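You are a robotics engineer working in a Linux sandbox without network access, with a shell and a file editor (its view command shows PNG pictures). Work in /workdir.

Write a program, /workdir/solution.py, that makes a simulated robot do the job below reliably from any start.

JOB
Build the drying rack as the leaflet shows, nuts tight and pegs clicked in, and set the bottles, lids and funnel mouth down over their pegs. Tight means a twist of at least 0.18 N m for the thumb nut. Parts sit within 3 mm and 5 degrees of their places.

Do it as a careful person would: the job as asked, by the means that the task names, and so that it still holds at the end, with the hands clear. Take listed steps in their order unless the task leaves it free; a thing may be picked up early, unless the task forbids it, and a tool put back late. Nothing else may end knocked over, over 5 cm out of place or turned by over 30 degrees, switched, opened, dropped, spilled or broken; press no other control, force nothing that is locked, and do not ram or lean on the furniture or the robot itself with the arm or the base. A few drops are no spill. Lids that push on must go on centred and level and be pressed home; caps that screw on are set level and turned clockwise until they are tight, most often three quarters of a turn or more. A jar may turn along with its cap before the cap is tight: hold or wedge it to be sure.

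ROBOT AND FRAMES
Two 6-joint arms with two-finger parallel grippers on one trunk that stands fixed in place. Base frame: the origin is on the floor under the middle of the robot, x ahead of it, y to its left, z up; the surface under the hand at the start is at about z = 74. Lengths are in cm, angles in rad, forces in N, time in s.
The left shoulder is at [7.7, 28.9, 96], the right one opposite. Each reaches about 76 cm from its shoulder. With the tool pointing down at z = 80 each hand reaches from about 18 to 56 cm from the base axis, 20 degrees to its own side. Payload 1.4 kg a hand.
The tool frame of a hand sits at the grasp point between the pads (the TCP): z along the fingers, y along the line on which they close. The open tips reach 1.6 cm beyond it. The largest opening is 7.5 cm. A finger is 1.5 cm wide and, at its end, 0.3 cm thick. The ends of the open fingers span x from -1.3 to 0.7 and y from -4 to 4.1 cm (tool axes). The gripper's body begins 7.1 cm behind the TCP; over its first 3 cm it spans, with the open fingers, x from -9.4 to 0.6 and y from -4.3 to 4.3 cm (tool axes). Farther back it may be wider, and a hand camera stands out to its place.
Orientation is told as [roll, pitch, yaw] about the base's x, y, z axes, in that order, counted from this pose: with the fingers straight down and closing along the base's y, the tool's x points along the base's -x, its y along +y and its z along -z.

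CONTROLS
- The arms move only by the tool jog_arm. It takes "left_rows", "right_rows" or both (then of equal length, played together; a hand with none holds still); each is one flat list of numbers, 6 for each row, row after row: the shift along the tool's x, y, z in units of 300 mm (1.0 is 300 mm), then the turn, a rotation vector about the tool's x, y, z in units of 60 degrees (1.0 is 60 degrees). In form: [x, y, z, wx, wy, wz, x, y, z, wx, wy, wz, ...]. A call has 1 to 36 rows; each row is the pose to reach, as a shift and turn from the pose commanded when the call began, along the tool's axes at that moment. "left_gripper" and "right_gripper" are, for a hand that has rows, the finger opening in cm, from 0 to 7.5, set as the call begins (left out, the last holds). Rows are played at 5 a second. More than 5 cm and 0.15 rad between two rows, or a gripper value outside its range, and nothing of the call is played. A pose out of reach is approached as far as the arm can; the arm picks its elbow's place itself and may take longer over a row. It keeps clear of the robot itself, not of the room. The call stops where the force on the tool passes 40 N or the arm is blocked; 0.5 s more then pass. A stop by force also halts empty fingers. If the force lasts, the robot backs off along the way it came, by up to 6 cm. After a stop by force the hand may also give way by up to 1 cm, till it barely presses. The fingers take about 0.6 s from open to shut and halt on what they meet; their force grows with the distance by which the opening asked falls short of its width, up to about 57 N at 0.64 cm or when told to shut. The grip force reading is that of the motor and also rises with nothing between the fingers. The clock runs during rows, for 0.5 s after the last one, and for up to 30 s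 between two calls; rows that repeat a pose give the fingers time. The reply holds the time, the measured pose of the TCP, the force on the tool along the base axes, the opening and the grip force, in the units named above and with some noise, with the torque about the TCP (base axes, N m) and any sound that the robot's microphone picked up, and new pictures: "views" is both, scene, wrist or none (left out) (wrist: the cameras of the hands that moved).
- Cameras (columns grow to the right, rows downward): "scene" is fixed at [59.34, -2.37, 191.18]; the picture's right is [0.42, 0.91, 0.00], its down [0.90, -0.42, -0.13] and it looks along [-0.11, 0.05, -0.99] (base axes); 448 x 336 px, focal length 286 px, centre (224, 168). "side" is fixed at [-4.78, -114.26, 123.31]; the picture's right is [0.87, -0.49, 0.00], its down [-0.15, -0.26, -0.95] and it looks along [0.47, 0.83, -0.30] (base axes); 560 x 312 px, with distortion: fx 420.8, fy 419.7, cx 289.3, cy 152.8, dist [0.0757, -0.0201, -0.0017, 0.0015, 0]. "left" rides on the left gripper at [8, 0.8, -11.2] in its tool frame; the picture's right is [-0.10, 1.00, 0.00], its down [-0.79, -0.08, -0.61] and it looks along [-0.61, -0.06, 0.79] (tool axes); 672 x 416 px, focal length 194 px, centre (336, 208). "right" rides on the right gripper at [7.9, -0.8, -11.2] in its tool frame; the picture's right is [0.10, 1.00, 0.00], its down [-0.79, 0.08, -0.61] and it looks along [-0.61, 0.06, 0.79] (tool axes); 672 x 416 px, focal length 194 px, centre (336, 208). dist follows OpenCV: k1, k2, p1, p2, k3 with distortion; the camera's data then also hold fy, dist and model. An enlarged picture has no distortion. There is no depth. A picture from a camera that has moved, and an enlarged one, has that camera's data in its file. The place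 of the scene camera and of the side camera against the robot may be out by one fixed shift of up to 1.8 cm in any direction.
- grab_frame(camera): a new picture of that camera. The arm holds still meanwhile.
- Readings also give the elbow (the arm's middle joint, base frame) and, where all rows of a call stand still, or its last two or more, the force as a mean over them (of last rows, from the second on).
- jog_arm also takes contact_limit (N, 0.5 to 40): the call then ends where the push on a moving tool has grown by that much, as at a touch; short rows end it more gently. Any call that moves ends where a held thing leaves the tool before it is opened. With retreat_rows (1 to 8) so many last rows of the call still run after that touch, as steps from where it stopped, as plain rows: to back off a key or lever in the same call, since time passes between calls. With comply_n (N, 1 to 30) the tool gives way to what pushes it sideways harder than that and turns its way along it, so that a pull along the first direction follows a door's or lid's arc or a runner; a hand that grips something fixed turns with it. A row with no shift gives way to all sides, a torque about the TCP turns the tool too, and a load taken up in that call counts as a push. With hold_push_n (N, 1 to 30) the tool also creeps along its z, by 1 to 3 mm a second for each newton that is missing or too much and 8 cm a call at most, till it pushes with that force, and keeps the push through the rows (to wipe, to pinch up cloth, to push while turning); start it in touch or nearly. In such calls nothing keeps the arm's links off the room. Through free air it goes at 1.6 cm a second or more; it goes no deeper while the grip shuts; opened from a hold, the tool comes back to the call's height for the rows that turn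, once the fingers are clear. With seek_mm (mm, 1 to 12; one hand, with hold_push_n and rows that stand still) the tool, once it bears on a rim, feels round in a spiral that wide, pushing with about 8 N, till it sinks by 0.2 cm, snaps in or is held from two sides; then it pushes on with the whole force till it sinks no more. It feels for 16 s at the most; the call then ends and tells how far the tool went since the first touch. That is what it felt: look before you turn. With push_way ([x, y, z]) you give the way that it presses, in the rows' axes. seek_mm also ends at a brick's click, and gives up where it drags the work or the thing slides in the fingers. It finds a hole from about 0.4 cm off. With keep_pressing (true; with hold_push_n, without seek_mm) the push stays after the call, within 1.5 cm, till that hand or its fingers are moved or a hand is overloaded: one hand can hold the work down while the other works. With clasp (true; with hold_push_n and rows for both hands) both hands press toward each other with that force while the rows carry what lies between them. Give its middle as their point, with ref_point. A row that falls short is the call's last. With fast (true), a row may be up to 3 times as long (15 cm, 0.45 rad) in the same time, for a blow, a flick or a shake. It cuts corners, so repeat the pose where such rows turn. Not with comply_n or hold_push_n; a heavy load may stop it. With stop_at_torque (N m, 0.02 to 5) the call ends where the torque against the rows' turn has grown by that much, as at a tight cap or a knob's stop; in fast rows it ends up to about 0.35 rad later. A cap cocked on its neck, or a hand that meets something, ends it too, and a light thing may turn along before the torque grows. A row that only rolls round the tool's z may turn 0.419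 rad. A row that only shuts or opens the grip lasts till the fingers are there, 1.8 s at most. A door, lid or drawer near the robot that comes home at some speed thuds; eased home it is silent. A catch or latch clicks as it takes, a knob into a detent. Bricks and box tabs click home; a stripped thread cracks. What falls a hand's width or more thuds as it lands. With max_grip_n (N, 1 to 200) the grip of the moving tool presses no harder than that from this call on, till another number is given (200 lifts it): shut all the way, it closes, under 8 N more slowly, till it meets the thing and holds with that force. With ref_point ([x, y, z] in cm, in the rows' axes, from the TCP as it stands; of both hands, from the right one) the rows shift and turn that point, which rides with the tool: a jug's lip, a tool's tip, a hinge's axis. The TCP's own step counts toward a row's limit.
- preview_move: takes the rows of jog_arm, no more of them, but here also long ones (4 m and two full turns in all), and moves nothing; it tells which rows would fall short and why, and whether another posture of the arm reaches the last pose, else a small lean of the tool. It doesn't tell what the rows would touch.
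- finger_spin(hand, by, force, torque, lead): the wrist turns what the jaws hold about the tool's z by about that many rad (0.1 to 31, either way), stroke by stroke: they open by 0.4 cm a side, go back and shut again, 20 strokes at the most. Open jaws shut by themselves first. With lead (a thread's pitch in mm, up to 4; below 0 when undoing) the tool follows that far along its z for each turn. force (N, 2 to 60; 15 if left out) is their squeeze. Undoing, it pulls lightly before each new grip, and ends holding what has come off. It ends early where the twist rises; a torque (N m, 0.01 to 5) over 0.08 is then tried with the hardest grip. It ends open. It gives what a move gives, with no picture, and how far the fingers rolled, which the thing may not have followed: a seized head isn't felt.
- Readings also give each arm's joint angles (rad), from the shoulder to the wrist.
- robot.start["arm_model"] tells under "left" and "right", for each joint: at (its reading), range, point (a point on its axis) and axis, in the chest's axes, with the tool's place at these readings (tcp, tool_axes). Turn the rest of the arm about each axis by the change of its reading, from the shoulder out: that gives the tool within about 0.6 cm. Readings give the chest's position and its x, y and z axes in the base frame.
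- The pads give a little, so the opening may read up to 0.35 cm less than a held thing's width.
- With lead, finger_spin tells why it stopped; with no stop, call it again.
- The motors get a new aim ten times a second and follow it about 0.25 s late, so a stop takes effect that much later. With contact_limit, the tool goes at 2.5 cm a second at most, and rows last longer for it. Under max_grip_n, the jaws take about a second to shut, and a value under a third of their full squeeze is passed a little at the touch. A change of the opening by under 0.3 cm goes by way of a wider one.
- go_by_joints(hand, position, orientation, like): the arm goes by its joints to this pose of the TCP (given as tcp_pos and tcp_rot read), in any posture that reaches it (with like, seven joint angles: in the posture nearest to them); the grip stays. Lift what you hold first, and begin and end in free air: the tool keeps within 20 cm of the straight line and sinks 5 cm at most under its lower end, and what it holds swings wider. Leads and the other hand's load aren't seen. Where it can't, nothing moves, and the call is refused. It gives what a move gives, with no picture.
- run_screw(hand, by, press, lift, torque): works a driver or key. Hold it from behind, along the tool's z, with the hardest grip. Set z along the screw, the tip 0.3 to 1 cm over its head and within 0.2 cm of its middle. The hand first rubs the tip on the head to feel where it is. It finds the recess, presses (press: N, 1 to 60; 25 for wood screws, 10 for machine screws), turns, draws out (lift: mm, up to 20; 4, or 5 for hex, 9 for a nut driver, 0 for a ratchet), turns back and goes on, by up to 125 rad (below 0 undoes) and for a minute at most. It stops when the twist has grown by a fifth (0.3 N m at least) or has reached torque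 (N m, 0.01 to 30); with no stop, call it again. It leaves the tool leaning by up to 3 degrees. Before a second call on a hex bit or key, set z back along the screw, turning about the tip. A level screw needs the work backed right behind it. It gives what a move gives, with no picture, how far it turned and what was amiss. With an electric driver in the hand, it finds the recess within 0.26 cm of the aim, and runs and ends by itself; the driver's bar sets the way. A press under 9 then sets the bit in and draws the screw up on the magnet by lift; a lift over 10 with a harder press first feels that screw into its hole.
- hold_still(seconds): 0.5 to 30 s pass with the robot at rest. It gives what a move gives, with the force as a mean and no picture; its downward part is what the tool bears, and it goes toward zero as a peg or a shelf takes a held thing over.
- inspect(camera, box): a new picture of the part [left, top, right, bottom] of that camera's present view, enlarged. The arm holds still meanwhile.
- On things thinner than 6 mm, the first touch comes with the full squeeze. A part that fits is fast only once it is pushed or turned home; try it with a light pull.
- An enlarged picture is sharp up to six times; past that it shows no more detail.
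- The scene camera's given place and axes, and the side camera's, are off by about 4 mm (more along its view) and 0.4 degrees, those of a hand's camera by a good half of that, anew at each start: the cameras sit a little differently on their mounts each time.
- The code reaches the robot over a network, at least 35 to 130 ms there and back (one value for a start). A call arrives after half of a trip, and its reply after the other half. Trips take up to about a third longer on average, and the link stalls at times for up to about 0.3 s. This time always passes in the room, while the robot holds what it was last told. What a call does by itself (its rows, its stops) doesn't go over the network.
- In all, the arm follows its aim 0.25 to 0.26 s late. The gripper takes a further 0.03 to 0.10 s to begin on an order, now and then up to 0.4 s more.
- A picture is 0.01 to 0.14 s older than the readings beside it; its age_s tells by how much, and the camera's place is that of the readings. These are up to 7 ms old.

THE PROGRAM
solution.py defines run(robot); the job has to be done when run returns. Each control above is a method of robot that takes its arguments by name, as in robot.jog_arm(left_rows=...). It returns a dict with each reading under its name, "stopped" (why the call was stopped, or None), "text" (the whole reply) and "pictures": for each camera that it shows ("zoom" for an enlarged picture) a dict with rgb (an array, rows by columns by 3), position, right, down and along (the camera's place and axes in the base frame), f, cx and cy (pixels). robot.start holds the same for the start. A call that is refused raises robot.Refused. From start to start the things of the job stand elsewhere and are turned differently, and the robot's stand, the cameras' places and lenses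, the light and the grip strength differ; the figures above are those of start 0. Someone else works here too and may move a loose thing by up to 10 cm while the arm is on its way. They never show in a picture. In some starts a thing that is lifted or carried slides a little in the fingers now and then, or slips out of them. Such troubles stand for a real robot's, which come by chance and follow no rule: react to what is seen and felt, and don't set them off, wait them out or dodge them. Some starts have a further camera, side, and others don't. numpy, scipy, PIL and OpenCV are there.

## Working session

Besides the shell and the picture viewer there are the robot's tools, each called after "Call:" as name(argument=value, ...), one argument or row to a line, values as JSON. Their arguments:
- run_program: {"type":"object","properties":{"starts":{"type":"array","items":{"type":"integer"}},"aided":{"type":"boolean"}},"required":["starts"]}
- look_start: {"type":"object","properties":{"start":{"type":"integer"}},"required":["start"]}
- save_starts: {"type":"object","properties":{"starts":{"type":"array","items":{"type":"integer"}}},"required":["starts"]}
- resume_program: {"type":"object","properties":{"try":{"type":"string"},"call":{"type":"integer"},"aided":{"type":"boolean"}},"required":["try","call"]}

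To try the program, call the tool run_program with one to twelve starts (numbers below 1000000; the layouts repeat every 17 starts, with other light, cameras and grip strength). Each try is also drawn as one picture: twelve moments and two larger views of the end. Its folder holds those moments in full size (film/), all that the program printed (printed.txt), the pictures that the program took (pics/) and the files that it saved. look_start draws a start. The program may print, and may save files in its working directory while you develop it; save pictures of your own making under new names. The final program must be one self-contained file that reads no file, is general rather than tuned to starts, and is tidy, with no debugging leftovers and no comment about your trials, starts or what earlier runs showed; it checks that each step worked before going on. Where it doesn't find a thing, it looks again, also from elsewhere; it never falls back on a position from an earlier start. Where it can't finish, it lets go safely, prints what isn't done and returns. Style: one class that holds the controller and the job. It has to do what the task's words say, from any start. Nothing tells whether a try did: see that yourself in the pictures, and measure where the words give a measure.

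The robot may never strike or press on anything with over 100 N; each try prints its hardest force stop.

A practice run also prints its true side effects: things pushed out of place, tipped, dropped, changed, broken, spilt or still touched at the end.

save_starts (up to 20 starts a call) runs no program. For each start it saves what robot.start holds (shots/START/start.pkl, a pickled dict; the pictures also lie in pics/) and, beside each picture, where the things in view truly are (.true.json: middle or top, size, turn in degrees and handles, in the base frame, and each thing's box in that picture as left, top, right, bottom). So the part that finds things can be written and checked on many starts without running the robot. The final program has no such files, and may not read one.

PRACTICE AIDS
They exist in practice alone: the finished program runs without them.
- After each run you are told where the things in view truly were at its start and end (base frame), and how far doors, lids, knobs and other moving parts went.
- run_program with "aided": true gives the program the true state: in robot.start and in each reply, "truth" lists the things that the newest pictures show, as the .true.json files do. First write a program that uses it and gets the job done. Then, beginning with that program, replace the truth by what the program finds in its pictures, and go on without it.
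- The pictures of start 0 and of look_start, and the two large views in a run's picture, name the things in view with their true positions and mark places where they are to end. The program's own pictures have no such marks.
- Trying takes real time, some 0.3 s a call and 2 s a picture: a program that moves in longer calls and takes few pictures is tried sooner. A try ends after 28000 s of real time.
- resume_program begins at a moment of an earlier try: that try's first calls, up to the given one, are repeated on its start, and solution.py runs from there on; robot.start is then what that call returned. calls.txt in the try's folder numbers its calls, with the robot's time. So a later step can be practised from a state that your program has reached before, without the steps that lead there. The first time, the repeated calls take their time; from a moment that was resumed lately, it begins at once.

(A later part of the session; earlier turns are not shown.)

```bash
cd /workdir; ls; wc -l src/*.py; ls /tmp/bash_jobs.$UID/ | tail -5
```

```text
dev
pics
runs
shots
solution.py
src
start0
   43 src/10_head.py
   79 src/15_helpers.py
  108 src/17_shapes.py
   23 src/20_init.py
  198 src/30_arm.py
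  211 src/40_vision.py
   93 src/45_calib.py
   99 src/50_find.py
   79 src/55_survey.py
  118 src/60_plan.py
  175 src/70_hand.py
   29 src/80_job.py
    3 src/99_run.py
 1258 total
728f50c19473
```

```bash
cd /workdir; cat src/10_head.py src/15_helpers.py src/17_shapes.py src/20_init.py
```

```text
"""Builds the drying rack with two soft arms and puts the bottles, funnel and lids on it.

Lengths are in cm and angles in rad. Poses are 4 x 4 matrices in the base frame. A round part's
frame has its origin in the end that is to point down, and its z along the part.
"""
import itertools
from types import SimpleNamespace as Record

import cv2
import numpy as np
from scipy.optimize import least_squares
from scipy.spatial import ConvexHull
from scipy.spatial.transform import Rotation

DEG = np.pi / 180
UP = np.array([0.0, 0.0, 1.0])
TABLE = 74.0
CELL = 0.25
DICE = np.random.default_rng(0).standard_normal((600, 6)) * np.linspace(0, 1.4, 600)[:, None]
GRID = np.stack(np.meshgrid(np.arange(12, 88, CELL), np.arange(-78, 78, CELL), indexing="ij"), -1)

# The arms. Joints are counted alike on both: yaw, shoulder, elbow, wrist pitch, wrist yaw, roll.
SIDE = {"left": 1.0, "right": -1.0}
LINKS = np.array([[0, 0, 0], [2, 0, 0], [0, 0, 26.4], [24.5, 0, 6], [7.4, 0, 0], [0, 0, 0]], float)
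JOINT_AXES = (2, 1, 1, 1, 2, 0)
JOINT_LOW = np.array([-1.9, -1.53, -1.06, -1.535, -1.535, -2.055])
JOINT_HIGH = np.array([1.9, 2.05, 1.48, 1.535, 1.535, 2.055])
FLANGE = np.array([[0, 0, 1, 16.63], [0, 1, 0, 0], [-1, 0, 0, -4.4], [0, 0, 0, 1]], float)
FINGERS_DOWN = np.diag([-1.0, 1.0, -1.0])
LINK_MASSES = (0.0, 1.24, 0.85, 0.46, 0.35, 0.65)  # kg
STIFFNESS = np.array([80.0, 80.0, 80.0, 20.0, 20.0, 9.0])  # N m / rad
DEAD_BAND = np.array([0.23, 0.22, 0.24, 0.38, 0.34, 0.32]) * DEG  # of an unloaded joint, from its friction
LOAD_BAND = 0.06 * DEG  # added to that per N m
FLEX = np.array([0.0, 0.05, 0.1, 0.6, 0.6, 0.0]) * DEG  # unread bending per N m
YAW_PLAY = 0.16 * DEG  # unread backlash of the first joint, to either side
BASE_TILT = np.array([0, 0, 0, 0, -0.8 * DEG, 0])
PARKED = np.array([1.15, -0.25, 0.35, 1.25, 0.0, 0.0])
# From where a hand looks the table over: ahead of and beside the pan, height, yaw outward and tilt.
STATIONS = ((-19, 44, 95, 10, 0), (-5, 38, 94, 45, 25), (1, 34, 94, 0, 25), (-6, 28, 95, -65, 15), (-5, 18, 94, -20, 25),
            (-12, 14, 94, 45, 20), (-20, 16, 96, -15, 0))
CAMERAS = {"left": [7.96, 0.78, -11.21, -0.496, -0.548, 1.602], "right": [7.94, -0.79, -11.16, -0.533, -0.484, 1.415]}



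def unit(v):
    return v / np.sqrt((v * v).sum(-1, keepdims=True) + 1e-24)


def turn(vector):
    """The rotation matrices of rotation vectors."""
    return Rotation.from_rotvec(vector).as_matrix()


def frame(position=(0, 0, 0), rotation=np.eye(3)):
    """Poses from positions and rotation matrices."""
    position, rotation = np.asarray(position, float), np.asarray(rotation, float)
    pose = np.zeros(np.broadcast_shapes(position.shape[:-1], rotation.shape[:-2]) + (4, 4))
    pose[..., :3, :3], pose[..., :3, 3], pose[..., 3, 3] = rotation, position, 1
    return pose


def invert(pose):
    back = np.swapaxes(pose[..., :3, :3], -1, -2)
    return frame(-(back @ pose[..., :3, 3:])[..., 0], back)


def carry(pose, points):
    """Points given in a pose's frame, in the frame that the pose is given in."""
    points = np.asarray(points, float)
    moved = np.atleast_2d(points) @ np.swapaxes(pose[..., :3, :3], -1, -2) + pose[..., None, :3, 3]
    return moved[..., 0, :] if points.ndim == 1 else moved


def raised(pose, height):
    return frame(height * UP) @ pose


def nudged(pose, step):
    """A pose shifted by step[:3] and turned about its own origin by step[3:], in base axes."""
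    step = np.asarray(step, float)
    return frame(pose[..., :3, 3] + step[..., :3], turn(step[..., 3:]) @ pose[..., :3, :3])


def difference(goal, pose):
    """The step that nudges pose into goal."""
    spin = Rotation.from_matrix(goal[..., :3, :3] @ np.swapaxes(pose[..., :3, :3], -1, -2))
    return np.concatenate([goal[..., :3, 3] - pose[..., :3, 3], spin.as_rotvec()], -1)


def along(position, axis):
    """A pose whose z is the given axis."""
    axis = unit(np.asarray(axis, float))
    side = unit(np.cross([0, 1, 0] if abs(axis[2]) > 0.9 else UP, axis))
    return frame(position, np.stack([side, np.cross(axis, side), axis], 1))


def level(x, y, z, yaw=0.0):
    return frame([x, y, z], turn(yaw * UP))


def yaw_of(pose):
    return np.arctan2(pose[1, 0], pose[0, 0])


def spread(shift, spin, rise=None, yaw=None):
    """The covariance of a pose from its deviations: sideways, tilting, and up and about the vertical."""
    return np.diag(np.square([shift, shift, shift if rise is None else rise, spin, spin, spin if yaw is None else yaw]))


def swung(doubt, pivot, pose):
    """The covariance of a pose that rides on a pivot with this covariance."""
    lever = np.eye(6)
    lever[:3, 3:] = np.cross(np.eye(3), pose[:3, 3] - pivot[:3, 3]).T
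    return lever @ doubt @ lever.T


def peaks(values, apart, count, least):
    """The indices of the highest local maxima of a map."""
    tops = np.argwhere((values >= cv2.dilate(values, np.ones((2 * apart + 1,) * 2, np.uint8))) & (values > least))
    return tops[np.argsort(-values[tuple(tops.T)])[:count]]


def solid(corners):
    """A convex piece of a shape: its corners, its planes, and its edges with the two planes of each."""
    corners = np.asarray(corners, float)
    hull = ConvexHull(corners)
    planes, names = np.unique(hull.equations.round(6), axis=0, return_inverse=True)
    names = names.ravel()
    faces, places = np.nonzero(names[:, None] < names[hull.neighbors])
    ends = hull.simplices[faces[:, None], (places[:, None] + [1, 2]) % 3]
    middle = (corners.min(0) + corners.max(0)) / 2
    return Record(corners=corners, planes=planes, edges=corners[ends], middle=middle,
                  sides=np.c_[names[faces], names[hull.neighbors[faces, places]]],
                  radius=np.linalg.norm(corners - middle, axis=1).max())


def circle(count):
    angles = (np.arange(count) + 0.5) * 2 * np.pi / count
    return np.c_[np.cos(angles), np.sin(angles), np.zeros(count)]


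def lathe(*profile, sides=36, at=(0, 0, 0)):
    """A round piece from pairs of height and radius."""
    return solid(np.vstack([circle(sides) * radius + height * UP + at for height, radius in profile]))


def box(xs, ys, zs):
    return solid(list(itertools.product(xs, ys, zs)))


def basin(length, width, corner, height, flare):
    centres = np.sign(circle(32)) * [length / 2 - corner, width / 2 - corner, 0]
    return solid(np.vstack([centres + circle(32) * corner + height * UP, centres + circle(32) * (corner - flare)]))


def skin(piece, spacing):
    """Points spread over a piece's surface."""
    low, high = piece.corners.min(0), piece.corners.max(0)
    axes = [np.linspace(a, b, 2 + int((b - a) / spacing)) for a, b in zip(low, high)]
    points = np.array(list(itertools.product(*axes)))
    depths = (points @ piece.planes[:, :3].T + piece.planes[:, 3]).max(1)
    return np.vstack([points[(depths > -0.6) & (depths < 0.3)], piece.corners[::1 + len(piece.corners) // 30]])


def shape(tint, *pieces, holes=(), crisp_above=-np.inf):
    """Tint weighs the logarithms of red, green and blue so that the thing outscores what is around it."""
    corners = np.vstack([piece.corners for piece in pieces])
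    middle = (corners.min(0) + corners.max(0)) / 2
    return Record(tint=np.array(tint, float), pieces=pieces, holes=np.reshape(holes, (-1, 4)), corners=corners,
                  crisp_above=crisp_above, length=corners[:, 2].max(), radius=np.linalg.norm(corners[:, :2], axis=1).max(),
                  middle=middle, bound=np.linalg.norm(corners - middle, axis=1).max())


# The deck's frame lies in its top face, with x along it and y toward the row of four holes.
# The pan's frame has the same axes as the seated deck, and lies on the table.
STUD_HOLES = [(x, 0.0, 0.0) for x in (14.2, -14.2)]
LONG_HOLES = [(x, 3.1, 0.0) for x in (-9.3, -3.1, 3.1, 9.3)]
SHORT_HOLES = [(x, -3.8, 0.0) for x in (-7.0, 0.0, 7.0)]
TAB = np.array([0, -0.5, 0])
BLOCK_HOLES = [(-2.6, y, 0.0) for y in (7.5, 2.5, -2.5)] + [(2.6, y, 0.0) for y in (7.5, 2.5, -2.5, -7.5)]
LANDMARK_HEIGHTS = {"pan": TABLE, "deck": TABLE + 1.8, "block": TABLE + 1.95}
COUNTS = {"funnel": 1, "lid": 3, "bottle": 3, "nut": 2, "short peg": 3, "long peg": 4}
BULGES = {"funnel": 1.0, "lid": 1.3, "bottle": 4.8, "nut": 1.0, "short peg": 1.5, "long peg": 1.5}  # along a part
SURE = {"funnel": 0.33, "lid": 0.35, "bottle": 0.35, "nut": 0.35, "short peg": 0.4, "long peg": 0.3}
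DECK_HEIGHT = 2.8  # of the seated deck's top over the table
CLOSE = {"deck": 0.4, "funnel": 0.3, "lid": 0.3, "bottle": 0.3, "nut": 0.3, "short peg": 0.3, "long peg": 0.2}
STEM = lathe((0, 0.37), (0.11, 0.465), (1.05, 0.465))
COLLAR = lathe((1.0, 0.95), (1.9, 0.95), (2.2, 0.45))
SHAPES = {
    "pan": shape([-0.8, -0.8, -0.8], basin(34, 15.6, 2.5, 2.0, 0.3), crisp_above=1.8),
    "deck": shape([-1.2, 2.4, -1.2], box((-15.8, 15.8), (-6.38, 6.38), (-1.2, 0)), box((-2.1, 2.1), (-1, 0), (0, 2)),
                  holes=[hole + (0.46,) for hole in STUD_HOLES] + [hole + (0.485,) for hole in LONG_HOLES + SHORT_HOLES]),
    "block": shape([1.5, 0, -1.5], box((-4.19, 4.19), (-9.81, 9.81), (-1.33, 0)), holes=[hole + (0.52,) for hole in BLOCK_HOLES]),
    "tray": shape([0, 0, 0], box((-17.3, 17.3), (-12.3, 12.3), (0, 0.6)),
                  *[box((-17.3, 17.3), (12.3 * side, 11.9 * side), (0, 0.9)) for side in (1, -1)],
                  *[box((17.3 * side, 16.9 * side), (-12.3, 12.3), (0, 0.9)) for side in (1, -1)]),
    "leaflet": shape([0, 0, 0], solid([(x, y, z) for x, z in ((0, 0), (14.7, 26.6), (16, 0)) for y in (-21.2, 21.2)])),
    "plan": shape([-0.8, -0.8, -0.8], solid([(0.485 * slope + thick, y, 0.875 * slope) for slope in (1.4, 8.3)
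                                             for y in (-18, -2.5) for thick in (0, 0.05)])),  # printed on the leaflet
    "stand": shape([0, 0, 0], box((-15, 15.3), (-41.5, 41.5), (80, 89.3)),
                   *[lathe((89, 6), (100, 6), sides=12, at=(6, y, 0)) for y in (-30, 30)]),
    "nut": shape([-0.7, -0.7, -0.7], lathe((0, 0.8), (0.55, 0.8)), lathe((0.5, 1.4), (1.6, 1.4), sides=12),
                 holes=[(0, 0, 1.6, 0.42)]),
    "long peg": shape([0, 0, 0], STEM, COLLAR, lathe((2.1, 0.445), (6.51, 0.4), (6.75, 0.28)), holes=[(0, 0, 1.9, -0.95)]),
    "short peg": shape([0.8, 0.4, -1.2], STEM, COLLAR, lathe((2.1, 0.46), (3.0, 0.385), (3.28, 0.27)), holes=[(0, 0, 1.9, -0.95)]),
    "bottle": shape([-2.5, 0.5, 2.0], lathe((0, 1.48), (1.2, 1.48)), lathe((1.1, 1.48), (2.03, 2.12), (8.72, 2.12))),
    "funnel": shape([1.6, -1.0, -0.6], lathe((0, 2.64), (0.5, 2.6), (3.76, 0.6)), lathe((3.66, 0.6), (6.6, 0.53))),
    "lid": shape([-1.0, -0.6, 1.6], lathe((0, 1.77), (2.52, 1.77), (2.68, 1.64))),
    "fingertips": shape([-0.8, -0.8, -0.8], *[solid([(x, side * (3.786 + y), z) for z, thick, back in ((1.6, 0.256, -0.62), (-0.6, 0.655, -2.47))
                                                     for x in (0.52, back) for y in (0, thick)]) for side in (1, -1)], crisp_above=-0.3),
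}

# The hand in the tool frame: the finger on the side of +y when shut, and the parts behind the fingers.
FINGER = solid([(x, y, z) for z, thick, xs in ((1.6, 0.3, (0.6, -0.65)), (0.0, 0.55, (0.6, -2.0)), (-2.0, 1.1, (0.6, -4.0)),
                                                (-5.3, 2.4, (0.6, -9.6))) for x in xs for y in (0, thick)])
PALM = box((-9.6, 0.6), (-4.3, 4.3), (-8.3, -5.3))
WRIST = lathe((-19, 3.2), (-8.3, 2.9), sides=12, at=(-4.4, 0, 0))
CAMERA_ARM = box((-1.7, 9.8), (-1.9, 1.9), (-13.3, -10.9))
TIP_POINTS = np.array([(x, y, z) for z, thick, back in ((1.6, 0.3, -0.65), (0.9, 0.4, -1.25), (0, 0.55, -2), (-1, 0.8, -3))
                       for x in np.linspace(0.6, back, 2 + int(-back * 1.3)) for y in (0, thick)])
ROOT_POINTS = np.array([(x, y, z) for z, thick, back in ((-2.2, 1.2, -4.3), (-3.5, 1.7, -6.2), (-4.6, 2.2, -8.6))
                        for x in np.linspace(0.6, back, 2 + int(-back * 0.6)) for y in (0, thick)])
BODY_POINTS = np.vstack([skin(PALM, 1.9), skin(WRIST, 2.6), skin(CAMERA_ARM, 1.9)])

# Where a part may be pinched: from and to which height, and its radius there.
BANDS = {"deck": [(0.1, 2.0, 0.5)], "nut": [(0.5, 1.6, 1.37)], "long peg": [(2.3, 6.4, 0.43), (1.03, 1.9, 0.95)],
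         "short peg": [(2.25, 3.05, 0.42), (1.03, 1.9, 0.95)], "bottle": [(2.2, 8.6, 2.12)], "funnel": [(3.9, 6.5, 0.57)],
         "lid": [(0.0, 2.5, 1.77)]}


class Failed(Exception):
    """A step of the job could not be done."""


class DryingRack:
    """The controller and the job."""

    def __init__(self, robot):
        self.robot = robot
        self.arms = {name: Record(name=name, joints=np.zeros(6), offsets=np.zeros(6), base=np.zeros(6), mount=np.zeros(6), play=0.0,
                                  camera=nudged(np.eye(4), CAMERAS[name]), bias=np.zeros(6), lean=np.zeros(6), held=None) for name in SIDE}
        self.heard = ""
        self.scene_error = np.zeros(6)
        self.things = [Record(kind="stand", pose=np.eye(4), state="fixed")]
        self.grasp_sets = {}
        self.lenses = {}
        self.read(robot.start)
        for name, arm in self.arms.items():
            arm.command, arm.play = arm.joints.copy(), 0.0
            self.lenses[name] = self.keep(robot.start["pictures"][name], arm)
            arm.lens_place = carry(invert(self.forward(name, arm.joints)), self.lenses[name].told[:3, 3])
        self.lenses["scene"] = self.keep(robot.start["pictures"]["scene"])
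```

```bash
cd /workdir; cat src/30_arm.py src/40_vision.py
```

```text
    # ------------------------------------------------------------------ kinematics

    @staticmethod
    def joint_frames(hand, joints):
        """The frames of the six joints and, last, of the tool. Works on stacks of postures."""
        joints = np.asarray(joints, float)
        pose, frames = frame([6, 30 * SIDE[hand], 96]), []
        for index, axis in enumerate(JOINT_AXES):
            link = frame(np.broadcast_to(LINKS[index], joints.shape[:-1] + (3,)))
            a, b = (axis + 1) % 3, (axis + 2) % 3
            link[..., a, a] = link[..., b, b] = np.cos(joints[..., index])
            link[..., b, a] = np.sin(joints[..., index])
            link[..., a, b] = -link[..., b, a]
            pose = pose @ link
            frames.append(pose)
        return frames + [pose @ FLANGE]

    def forward(self, hand, joints):
        return self.joint_frames(hand, joints)[-1]

    @staticmethod
    def inverse(hand, tool):
        """The joint angles that give tool poses, and how far these keep from the joints' ends."""
        wrist = (tool @ invert(FLANGE))[..., :3, 3] - [6, 30 * SIDE[hand], 96]
        yaw = np.arctan2(wrist[..., 1], wrist[..., 0])
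        cos, sin = np.cos(yaw), np.sin(yaw)
        x, y, z = (tool[..., :3, index] for index in range(3))
        swing = np.arcsin(np.clip(cos * z[..., 1] - sin * z[..., 0], -1, 1))
        pitch = np.arctan2(-z[..., 2], cos * z[..., 0] + sin * z[..., 1])
        normal = np.stack([np.sin(pitch) * cos, np.sin(pitch) * sin, np.cos(pitch)], -1)
        roll = np.arctan2((y * normal).sum(-1), -(x * normal).sum(-1))
        out = np.hypot(wrist[..., 0], wrist[..., 1]) - LINKS[1, 0] - LINKS[4, 0] * np.cos(pitch)
        high = wrist[..., 2] + LINKS[4, 0] * np.sin(pitch)
        upper, lower = np.linalg.norm(LINKS[2:4], axis=1)
        bend = np.arccos(np.clip((out ** 2 + high ** 2 - upper ** 2 - lower ** 2) / (2 * upper * lower), -1, 1))
        shoulder = np.arctan2(out, high) - np.arctan2(lower * np.sin(bend), upper + lower * np.cos(bend))
        elbow = bend - np.arctan2(LINKS[3, 0], LINKS[3, 2])
        joints = np.stack([yaw, shoulder, elbow, pitch - shoulder - elbow, swing, roll], -1)
        return joints, np.minimum(joints - JOINT_LOW, JOINT_HIGH - joints).min(-1)

    def jacobian(self, hand, joints, point):
        """Shift (cm) of a point given in the tool's frame, and the tool's turn, per rad of each joint."""
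        frames = self.joint_frames(hand, joints)
        axes = np.array([frames[index][:3, axis] for index, axis in enumerate(JOINT_AXES)])
        levers = carry(frames[6], point) - np.array([pose[:3, 3] for pose in frames[:6]])
        return np.hstack([np.cross(axes, levers), axes]).T

    def loads(self, hand, joints):
        """The torque of the arm's own weight on each joint."""
        frames = self.joint_frames(hand, joints)
        origins = [pose[..., :3, 3] for pose in frames]
        middles = [(origins[index] + origins[index + 1]) / 2 for index in range(5)]
        middles.append(carry(frames[5], [7, 0, 0]))
        torques = []
        for index, axis in enumerate(JOINT_AXES):
            moment = sum(LINK_MASSES[k] * (middles[k] - origins[index]) for k in range(index, 6))
            torques.append((np.cross(moment, -0.0981 * UP) * frames[index][..., :3, axis]).sum(-1))
        return np.stack(torques, -1)

    def true_joints(self, arm, joints):
        return joints + arm.offsets + FLEX * self.loads(arm.name, joints) + np.eye(6)[0] * arm.play

    @staticmethod
    def footing(arm):
        """What takes an arm from where it is told to stand to where it truly stands."""
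        foot = frame([6, 30 * SIDE[arm.name], 96])
        return nudged(foot, arm.base + BASE_TILT) @ invert(foot)

    def tool(self, arm, joints=None):
        """Where the tool truly is, now or at these joint readings."""
        return self.footing(arm) @ self.forward(arm.name, self.true_joints(arm, arm.joints if joints is None else joints))

    def joints_for(self, arm, tool):
        """The joint readings at which the tool truly has these poses, and their room to the ends."""
        joints, room = self.inverse(arm.name, invert(self.footing(arm)) @ tool)
        joints = joints - arm.offsets - FLEX * self.loads(arm.name, joints)
        return joints, np.minimum(room + 0.05, np.minimum(joints - JOINT_LOW, JOINT_HIGH - joints).min(-1))

    # ------------------------------------------------------------------ motion

    def note_joints(self, arm, joints):
        arm.play = np.clip(arm.play - (joints[0] - arm.joints[0]), -YAW_PLAY, YAW_PLAY)
        arm.joints = joints

    def read(self, reply):
        """Takes in the readings of a reply."""
        self.reply = reply
        for name, arm in self.arms.items():
            if name + "_tcp_pos" in reply:
                rotation = Rotation.from_euler("xyz", reply[name + "_tcp_rot"]).as_matrix() @ FINGERS_DOWN
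                self.note_joints(arm, self.inverse(name, frame(reply[name + "_tcp_pos"], rotation))[0])
                arm.gap = reply[name + "_finger_gap"]
                arm.force = np.array(reply[name + "_ft_force"])
                arm.moment = np.array(reply[name + "_moment"])
        return reply

    def play(self, arm, commands, grip=None, **options):
        """Sends joint commands, one a row, as rows of jog_arm. Tells whether all of them ran."""
        commands = np.clip(np.atleast_2d(commands), JOINT_LOW, JOINT_HIGH)
        poses = self.forward(arm.name, np.vstack([arm.command, commands]))
        steps = difference(poses[1:], poses[:-1])
        pieces = np.ceil(np.maximum(np.linalg.norm(steps[:, :3], axis=1) / 4.8,
                                    np.linalg.norm(steps[:, 3:], axis=1) / 0.144) + 1e-6).astype(int)
        commands = np.vstack([np.linspace(a, b, count + 1)[1:] for a, b, count
                              in zip(np.vstack([arm.command, commands]), commands, pieces)])
        if grip is not None:
            options[arm.name + "_gripper"] = float(np.clip(grip, 0, 7.5))
        self.heard = ""
        while len(commands):
            poses = invert(self.forward(arm.name, arm.command)) @ self.forward(arm.name, commands[:36])
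            rows = difference(poses, np.eye(4))
            far = np.flatnonzero(np.linalg.norm(rows[:, 3:], axis=1) > 2.7)
            rows = rows[:far[0]] if len(far) else rows
            options[arm.name + "_rows"] = (rows / np.repeat([30, 60 * DEG], 3)).ravel().tolist()
            reply = self.read(self.robot.jog_arm(**options))
            self.heard += reply["text"].lower()
            arm.command, commands = commands[len(rows) - 1], commands[len(rows):]
            if reply["stopped"] or "out of reach" in reply["text"]:
                arm.command, arm.bias, arm.lean = arm.joints.copy(), np.zeros(6), np.zeros(6)
                return False
        return True

    def follow(self, arm, path, speed=20.0, grip=None, rest=0, learn=0.12, push=None, **options):
        """Moves through postures, easing in and out, with the command led ahead of the friction.

        Push is a point on the tool and the downward forces there at the start and the end, in N.
        """
        path = np.vstack([arm.joints, path])
        dense = np.vstack([path[:1]] + [np.linspace(a, b, 7)[1:] for a, b in zip(path, path[1:])])
        poses = self.forward(arm.name, dense)
        steps = difference(poses[1:], poses[:-1])
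        clock = np.r_[0, np.cumsum(1e-6 + np.maximum(np.linalg.norm(steps[:, :3], axis=1) / speed,
                                                     np.linalg.norm(steps[:, 3:], axis=1) / 0.68))]
        ramp = min(0.5, clock[-1])
        times = np.linspace(0, clock[-1] + ramp, int(np.ceil((clock[-1] + ramp) * 5)) + 1)[1:]
        done = (times ** 2 - np.maximum(times - ramp, 0) ** 2 - np.maximum(times - clock[-1], 0) ** 2) / (2 * ramp)
        wanted = np.stack([np.interp(done, clock, dense[:, index]) for index in range(6)], 1)
        commands, turning_point, lean = [], arm.joints.copy(), arm.lean.copy()
        bands = DEAD_BAND + LOAD_BAND * np.abs(self.loads(arm.name, wanted))
        for joints, band in zip(wanted, bands):
            moved = np.abs(joints - turning_point) > 0.035 * DEG
            lean = np.where(moved, np.sign(joints - turning_point), lean)
            turning_point = np.where(moved, joints, turning_point)
            commands.append(joints + arm.bias + lean * band)
        commands = np.array(commands + commands[-1:] * rest)
        if push is not None:
            forces = np.interp(np.arange(1, len(commands) + 1), [0, max(1, len(commands) - 1)], push[1:])
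            for command, force in zip(commands, forces):
                command += force * self.torques(arm, command, push[0]) / STIFFNESS
        if not self.play(arm, commands, grip, **options):
            return False
        arm.lean = lean
        if push is None:
            arm.bias = arm.bias + learn * np.clip(wanted[-1] - arm.joints, -1.5 * DEG, 1.5 * DEG)
        return True

    def line(self, arm, goal, start=None):
        """The postures on a straight way of the tool."""
        start = self.tool(arm) if start is None else start
        step = difference(goal, start)
        count = 1 + int(np.linalg.norm(step[:3]) / 1.5 + np.linalg.norm(step[3:]) / 0.15)
        path = self.joints_for(arm, nudged(start, np.arange(1, count + 1)[:, None] / count * step))[0]
        shift = path[-1, 0] - arm.joints[0] - arm.play
        path[:, 0] -= -np.sign(shift) * YAW_PLAY if abs(shift) > 0.035 * DEG else arm.play
        return path

    def slide(self, arm, goal, speed=8.0, **options):
        return self.follow(arm, self.line(arm, goal), speed, **options)

    def settle(self, arm, goal, within=0.17, tries=3):
        """Goes straight to a goal in free air, and corrects the tool's place till it is this near."""
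        aim = goal
        for _ in range(tries):
            self.slide(arm, aim, 6.0, rest=1, learn=0.0)
            miss = difference(goal, self.tool(arm))
            if np.linalg.norm(miss[:3]) < within:
                break
            aim = nudged(aim, 0.7 * miss)

    def torques(self, arm, joints, point):
        """The joints' torques with which a point on the tool presses down with 1 N."""
        return -self.jacobian(arm.name, joints, point)[2] / 100

    def fingers(self, arm, gap, **options):
        self.play(arm, [arm.command] * 2, gap, **options)

    def anchor(self, arm):
        """Makes the pose that the robot holds as commanded known again. Only in free air."""
        tool = self.forward(arm.name, arm.joints)
        angles = Rotation.from_matrix(tool[:3, :3] @ FINGERS_DOWN).as_euler("xyz")
        command = arm.joints.copy()
        try:
            self.read(self.robot.go_by_joints(hand=arm.name, position=tool[:3, 3].tolist(), orientation=angles.tolist(),
                                              like=self.reply[arm.name + "_joint angles"]))
        except self.robot.Refused:
            return
        arm.command, arm.bias, arm.lean = command, np.zeros(6), np.zeros(6)

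    # ------------------------------------------------------------------ fitting shapes to pictures

    def eye(self, view):
        """The pose of the camera that took a picture: its axes are right, down and along."""
        if view.arm is None:
            return nudged(view.told, self.scene_error)
        tool = self.footing(view.arm) @ self.forward(view.arm.name, view.joints + view.arm.offsets)
        return tool @ nudged(np.eye(4), view.arm.mount) @ view.arm.camera

    def keep(self, picture, arm=None):
        """A picture, with what is needed to tell later from where it was taken."""
        axes = Rotation.from_matrix(np.c_[picture["right"], picture["down"], picture["along"]]).as_matrix()
        view = Record(arm=arm, told=frame(picture["position"], axes), focal=picture["f"], rgb=picture["rgb"],
                      centre=np.array([picture["cx"], picture["cy"]]), size=np.array(picture["rgb"].shape[1::-1]))
        if arm is not None:
            view.joints = self.true_joints(arm, arm.joints) - arm.offsets
        view.eye = self.eye(view)
        view.hands = [piece for other in self.arms.values() if arm is None or arm is other
                      for piece in self.hand_pieces(invert(view.eye) @ self.tool(other), other.gap)]
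        return view

    def look(self, arm=None, points=None, box=None):
        """A new picture from a hand's camera or the scene camera, enlarged round the points or to a box."""
        name = "scene" if arm is None else arm.name
        lens = self.lenses[name]
        if points is not None:
            if arm is not None:
                lens.joints = self.true_joints(arm, arm.joints) - arm.offsets
            lens.eye = self.eye(lens)
            pixels = np.clip(self.project(lens, points)[0], 0, lens.size)
            half = lens.size / 2 * np.clip((np.ptp(pixels, axis=0) / lens.size).max(), 0.2, 1)
            middle = np.clip((pixels.min(0) + pixels.max(0)) / 2, half, lens.size - half)
            box = np.r_[middle - half, middle + half].round() if half[0] < 0.45 * lens.size[0] else None
        for _ in range(4):
            if box is None:
                view = self.keep(self.robot.grab_frame(camera=name)["pictures"][name], arm)
            else:
                view = self.keep(self.robot.inspect(camera=name, box=[int(edge) for edge in box])["pictures"]["zoom"], arm)
            if arm is None or np.linalg.norm(view.told[:3, 3] - carry(self.forward(name, arm.joints), arm.lens_place)) < 0.17:
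                break
            self.log("unsteady", view.told[:3, 3] - carry(self.forward(name, arm.joints), arm.lens_place))
            self.read(self.robot.hold_still(seconds=0.6))
        return view

    @staticmethod
    def project(view, points):
        """The pixels at which points appear, and their depths."""
        local = (points - view.eye[:3, 3]) @ view.eye[:3, :3]
        return view.focal * local[..., :2] / np.maximum(local[..., 2:], 1e-3) + view.centre, local[..., 2]

    @staticmethod
    def rays(view, pixels):
        flat = (np.asarray(pixels, float) - view.centre) / view.focal
        return unit(np.concatenate([flat, np.ones(flat.shape[:-1] + (1,))], -1)) @ view.eye[:3, :3].T

    def on_plane(self, view, pixels, height):
        """Where the rays through pixels come to a height."""
        rays, origin = self.rays(view, pixels), view.eye[:3, 3]
        return origin + rays * ((height - origin[2]) / np.minimum(rays[..., 2:], -1e-3))

    @staticmethod
    def hides(piece, pose, origin, points, margin=0.0, reach=0.995):
        """Which sight lines from origin to the points run into a piece before this share of their length."""
        origin, ways = (origin - pose[:3, 3]) @ pose[:3, :3], (points - origin) @ pose[:3, :3]
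        way = piece.middle - origin
        hidden = (ways @ way) ** 2 > (way @ way - (piece.radius + 2 * margin) ** 2) * (ways ** 2).sum(1)
        if hidden.any():
            slopes = ways[hidden] @ piece.planes[:, :3].T + 1e-12
            shares = (margin - piece.planes[:, 3] - piece.planes[:, :3] @ origin) / slopes
            enter, leave = np.where(slopes < 0, shares, 0).max(1), np.where(slopes > 0, shares, np.inf).min(1)
            hidden[hidden] = (enter < leave) & (enter < reach)
        return hidden

    @staticmethod
    def hand_pieces(tool, gap):
        """The pieces of a hand with their poses."""
        fingers = [tool @ frame([0, side * gap / 2, 0], np.diag([1, side, 1])) for side in (1, -1)]
        return [(FINGER, fingers[0]), (FINGER, fingers[1]), (PALM, tool), (WRIST, tool)]

    def covered(self, view, points, thing=None):
        """Which points are out of a picture, or behind the hand or another known thing."""
        pixels, depths = self.project(view, points)
        hidden = (depths < 2) | (pixels < 4).any(1) | (pixels > view.size - 4).any(1)
        origin, pieces = view.eye[:3, 3], []
        if hidden.all():
            return hidden
        sights = unit(points[~hidden] - origin)
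        for other in self.things:
            if other is not thing and other.pose is not None:
                form = SHAPES[other.kind]
                way = other.pose[:3, :3] @ form.middle + other.pose[:3, 3] - origin
                if (sights @ way).max() ** 2 > way @ way - form.bound ** 2:
                    pieces += [(piece, other.pose, 0.0) for piece in form.pieces]
        pieces += [(piece, view.eye @ pose, 0.1 if view.arm else 0.8) for piece, pose in view.hands]
        for piece, pose, margin in pieces:
            if not hidden.all():
                hidden[~hidden] = self.hides(piece, pose, origin, points[~hidden], margin, 0.97)
        return hidden

    def outline(self, form, pose, view, count=110):
        """Points on the outline of a shape and on its holes, the outward way at each, and its tint."""
        origin = carry(invert(pose), view.eye[:3, 3])
        edges, normals = [], []
        for piece in form.pieces:
            facing = (piece.planes[:, :3] @ origin + piece.planes[:, 3] > 0)[piece.sides]
            rim = facing[:, 0] != facing[:, 1]
            edges.append(piece.edges[rim])
            normals.append(piece.planes[piece.sides[rim], :3].sum(1))
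        edges, normals = np.vstack(edges), np.vstack(normals)
        runs = edges[:, 1] - edges[:, 0]
        marks = np.r_[0, np.cumsum(np.linalg.norm(runs, axis=1))]
        share, index = np.modf(np.interp((np.arange(count) + 0.5) / count * marks[-1], marks, np.arange(len(marks))))
        index = index.astype(int)
        points = edges[index, 0] + share[:, None] * runs[index]
        outward = unit(np.cross(runs[index], points - origin))
        outward *= np.sign((outward * normals[index]).sum(1))[:, None]
        free = points[:, 2] > form.crisp_above
        for piece in form.pieces:
            free &= ~self.hides(piece, np.eye(4), origin, points + 0.03 * outward, reach=np.inf)
        points, outward = points[free], outward[free]
        tints = np.tile(form.tint, (len(points), 1))
        if len(form.holes) and origin[2] > form.holes[0, 2]:
            ring = circle(14 if len(form.holes) > 1 else 24)
            rims = (form.holes[:, None, :3] + form.holes[:, None, 3:] * ring).reshape(-1, 3)
            spokes = np.tile(ring, (len(form.holes), 1))
            inward = unit(np.cross(np.cross(UP, spokes), rims - origin))
            inward *= -np.sign((inward * spokes).sum(1))[:, None]
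            free = np.all([~self.hides(piece, np.eye(4), origin, rims + 0.03 * UP) for piece in form.pieces], 0)
            points, outward = np.vstack([points, rims[free]]), np.vstack([outward, inward[free]])
            tints = np.vstack([tints, np.ones((free.sum(), 3))])
        return carry(pose, points), outward @ pose[:3, :3].T, tints

    @staticmethod
    def sample(view, pixels, step):
        """The colours at pixels, blurred to suit this step between them."""
        places = (pixels - 0.5).reshape(len(pixels), -1, 2)
        low = np.clip(places.min((0, 1)) - 2 * step - 2, 0, view.size - 2).astype(int)
        high = np.clip(places.max((0, 1)) + 2 * step + 3, low + 2, view.size).astype(int)
        patch = cv2.GaussianBlur(view.rgb[low[1]:high[1], low[0]:high[0]].astype(np.float32), (0, 0), 0.6 * step)
        colours = cv2.remap(patch, (places - low).astype(np.float32), None, cv2.INTER_CUBIC, None, cv2.BORDER_REPLICATE)
        return np.maximum(colours, 0).reshape(pixels.shape[:-1] + (3,))

    def probe(self, thing, pose, view, doubt, slack=0.0, lenient=0.0):
        """Looks across a thing's outline as far as its pose is in doubt.

        Gives for each point how it moves across with the pose, and how much each place across looks
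        like the thing's edge, both in steps that suit the doubt.
        """
        points, outward, tints = self.outline(SHAPES[thing.kind], pose, view)
        shown = ~self.covered(view, points, thing)
        if shown.sum() < 6:
            return None
        points, outward, tints = points[shown], outward[shown], tints[shown]
        pixels = self.project(view, points)[0]
        tangents = unit(self.project(view, points + 1e-3 * np.cross(outward, unit(points - view.eye[:3, 3])))[0] - pixels)
        moved = self.project(view, points + 1e-3 * outward)[0] - pixels
        normals = unit(moved - (moved * tangents).sum(1, keepdims=True) * tangents)
        gains = (moved * normals).sum(1, keepdims=True) * 1e3 * outward
        slopes = np.hstack([gains, np.cross(points - pose[:3, 3], gains)])
        spreads = np.sqrt(((slopes @ doubt) * slopes).sum(1))
        step = max(0.75, np.sort(spreads)[len(spreads) * 4 // 5] / 6, slack * np.linalg.norm(gains, axis=1).mean())
        across, beside = np.arange(-18, 19)[:, None, None] * step, np.array([-1.3, 0, 1.3])[:, None] * step
        strips = self.sample(view, pixels[:, None, None] + across * normals[:, None, None]
                             + beside * tangents[:, None, None], step).mean(2)
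        contrast = np.linalg.norm(strips[:, 4:-2] - strips[:, 2:-4], axis=2)
        logs = np.log(strips + 12)
        fitting = np.clip(((logs[:, :-6] - logs[:, 6:]) * tints[:, None]).sum(2), 0, 1)
        pale = np.clip(1.6 - 4 * np.ptp(logs[:, :-6], axis=2), 0, 1) * np.clip(strips[:, :-6].mean(2) / 30 - 2, 0, 1)
        fitting = np.maximum(np.where(tints.any(1, keepdims=True), fitting, pale), lenient)
        faint = 14 - lenient * np.clip(9 - 0.06 * strips[:, 4:-4].mean(2), 0, 9)
        before, middle, after = contrast[:, :-2], contrast[:, 1:-1], contrast[:, 2:]
        scores = ((middle > before) & (middle >= after)) * middle ** 2 / (middle ** 2 + faint ** 2) * fitting[:, 1:-1]
        places = np.arange(-14, 15) + 0.5 * (after - before) / np.maximum(2 * middle - before - after, 1e-6)
        return Record(slopes=slopes / step, spreads=spreads / step, scores=scores, step=step,
                      places=np.where(scores > 0, places, 0), points=points, pixels=pixels, normals=normals)

    def locate(self, thing, guess, doubt, views, rounds=4, slack=0.025, lenient=0.0):
        """Fits a thing's pose to pictures. Doubt is the covariance of the guess, as a step of nudged.

        Gives the pose, what the pictures alone tell of it (an inverse covariance), the share of the
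        outline that lies on fitting edges, and the number of outline points in sight.
        """
        pose, prior, search = guess, np.linalg.inv(doubt), doubt
        for count in range(rounds):
            probes = [probe for probe in (self.probe(thing, pose, view, search, slack, lenient) for view in views) if probe]
            if not probes:
                return Record(pose=guess, told=np.zeros((6, 6)), score=0.0, points=0)
            slopes, scores, places = (np.vstack([getattr(probe, name) for probe in probes])
                                      for name in ("slopes", "scores", "places"))
            rows, gone = np.arange(len(scores)), difference(pose, guess)
            step = np.zeros(6)
            if count < rounds - 1:
                smooth = np.pad(cv2.GaussianBlur(scores, (9, 1), 1.3) * 3.2, ((0, 0), (1, 1)))
                few = rows[::1 + len(rows) // 200]
                for narrowing in (1.0, 0.3):
                    steps = step + narrowing * DICE @ np.linalg.cholesky(search).T
                    columns = np.clip(steps @ slopes[few].T + 15.5, 0, 30).astype(int)
                    merit = smooth.take(few * 31 + columns).mean(1)
                    step = steps[np.argmax(merit - 0.012 * (((gone + steps) @ prior) * (gone + steps)).sum(1))]
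            for width in (2.0, 1.3, 0.9, 0.9):
                misses = places - (slopes @ step)[:, None]
                likely = scores * np.exp(-0.5 * (misses / width) ** 2)
                best = likely.argmax(1)
                weights = likely[rows, best]
                told = slopes.T @ (slopes * weights[:, None])
                step = step + np.linalg.solve(told + prior, slopes.T @ (weights * misses[rows, best]) - prior @ (gone + step))
            pose = nudged(pose, step)
            search = np.linalg.inv(told / 150 + np.linalg.inv(search) * 1.5)
        return Record(pose=pose, told=told, score=weights.mean(), points=len(rows), probes=probes, misses=misses[rows, best],
                      weights=weights)
```

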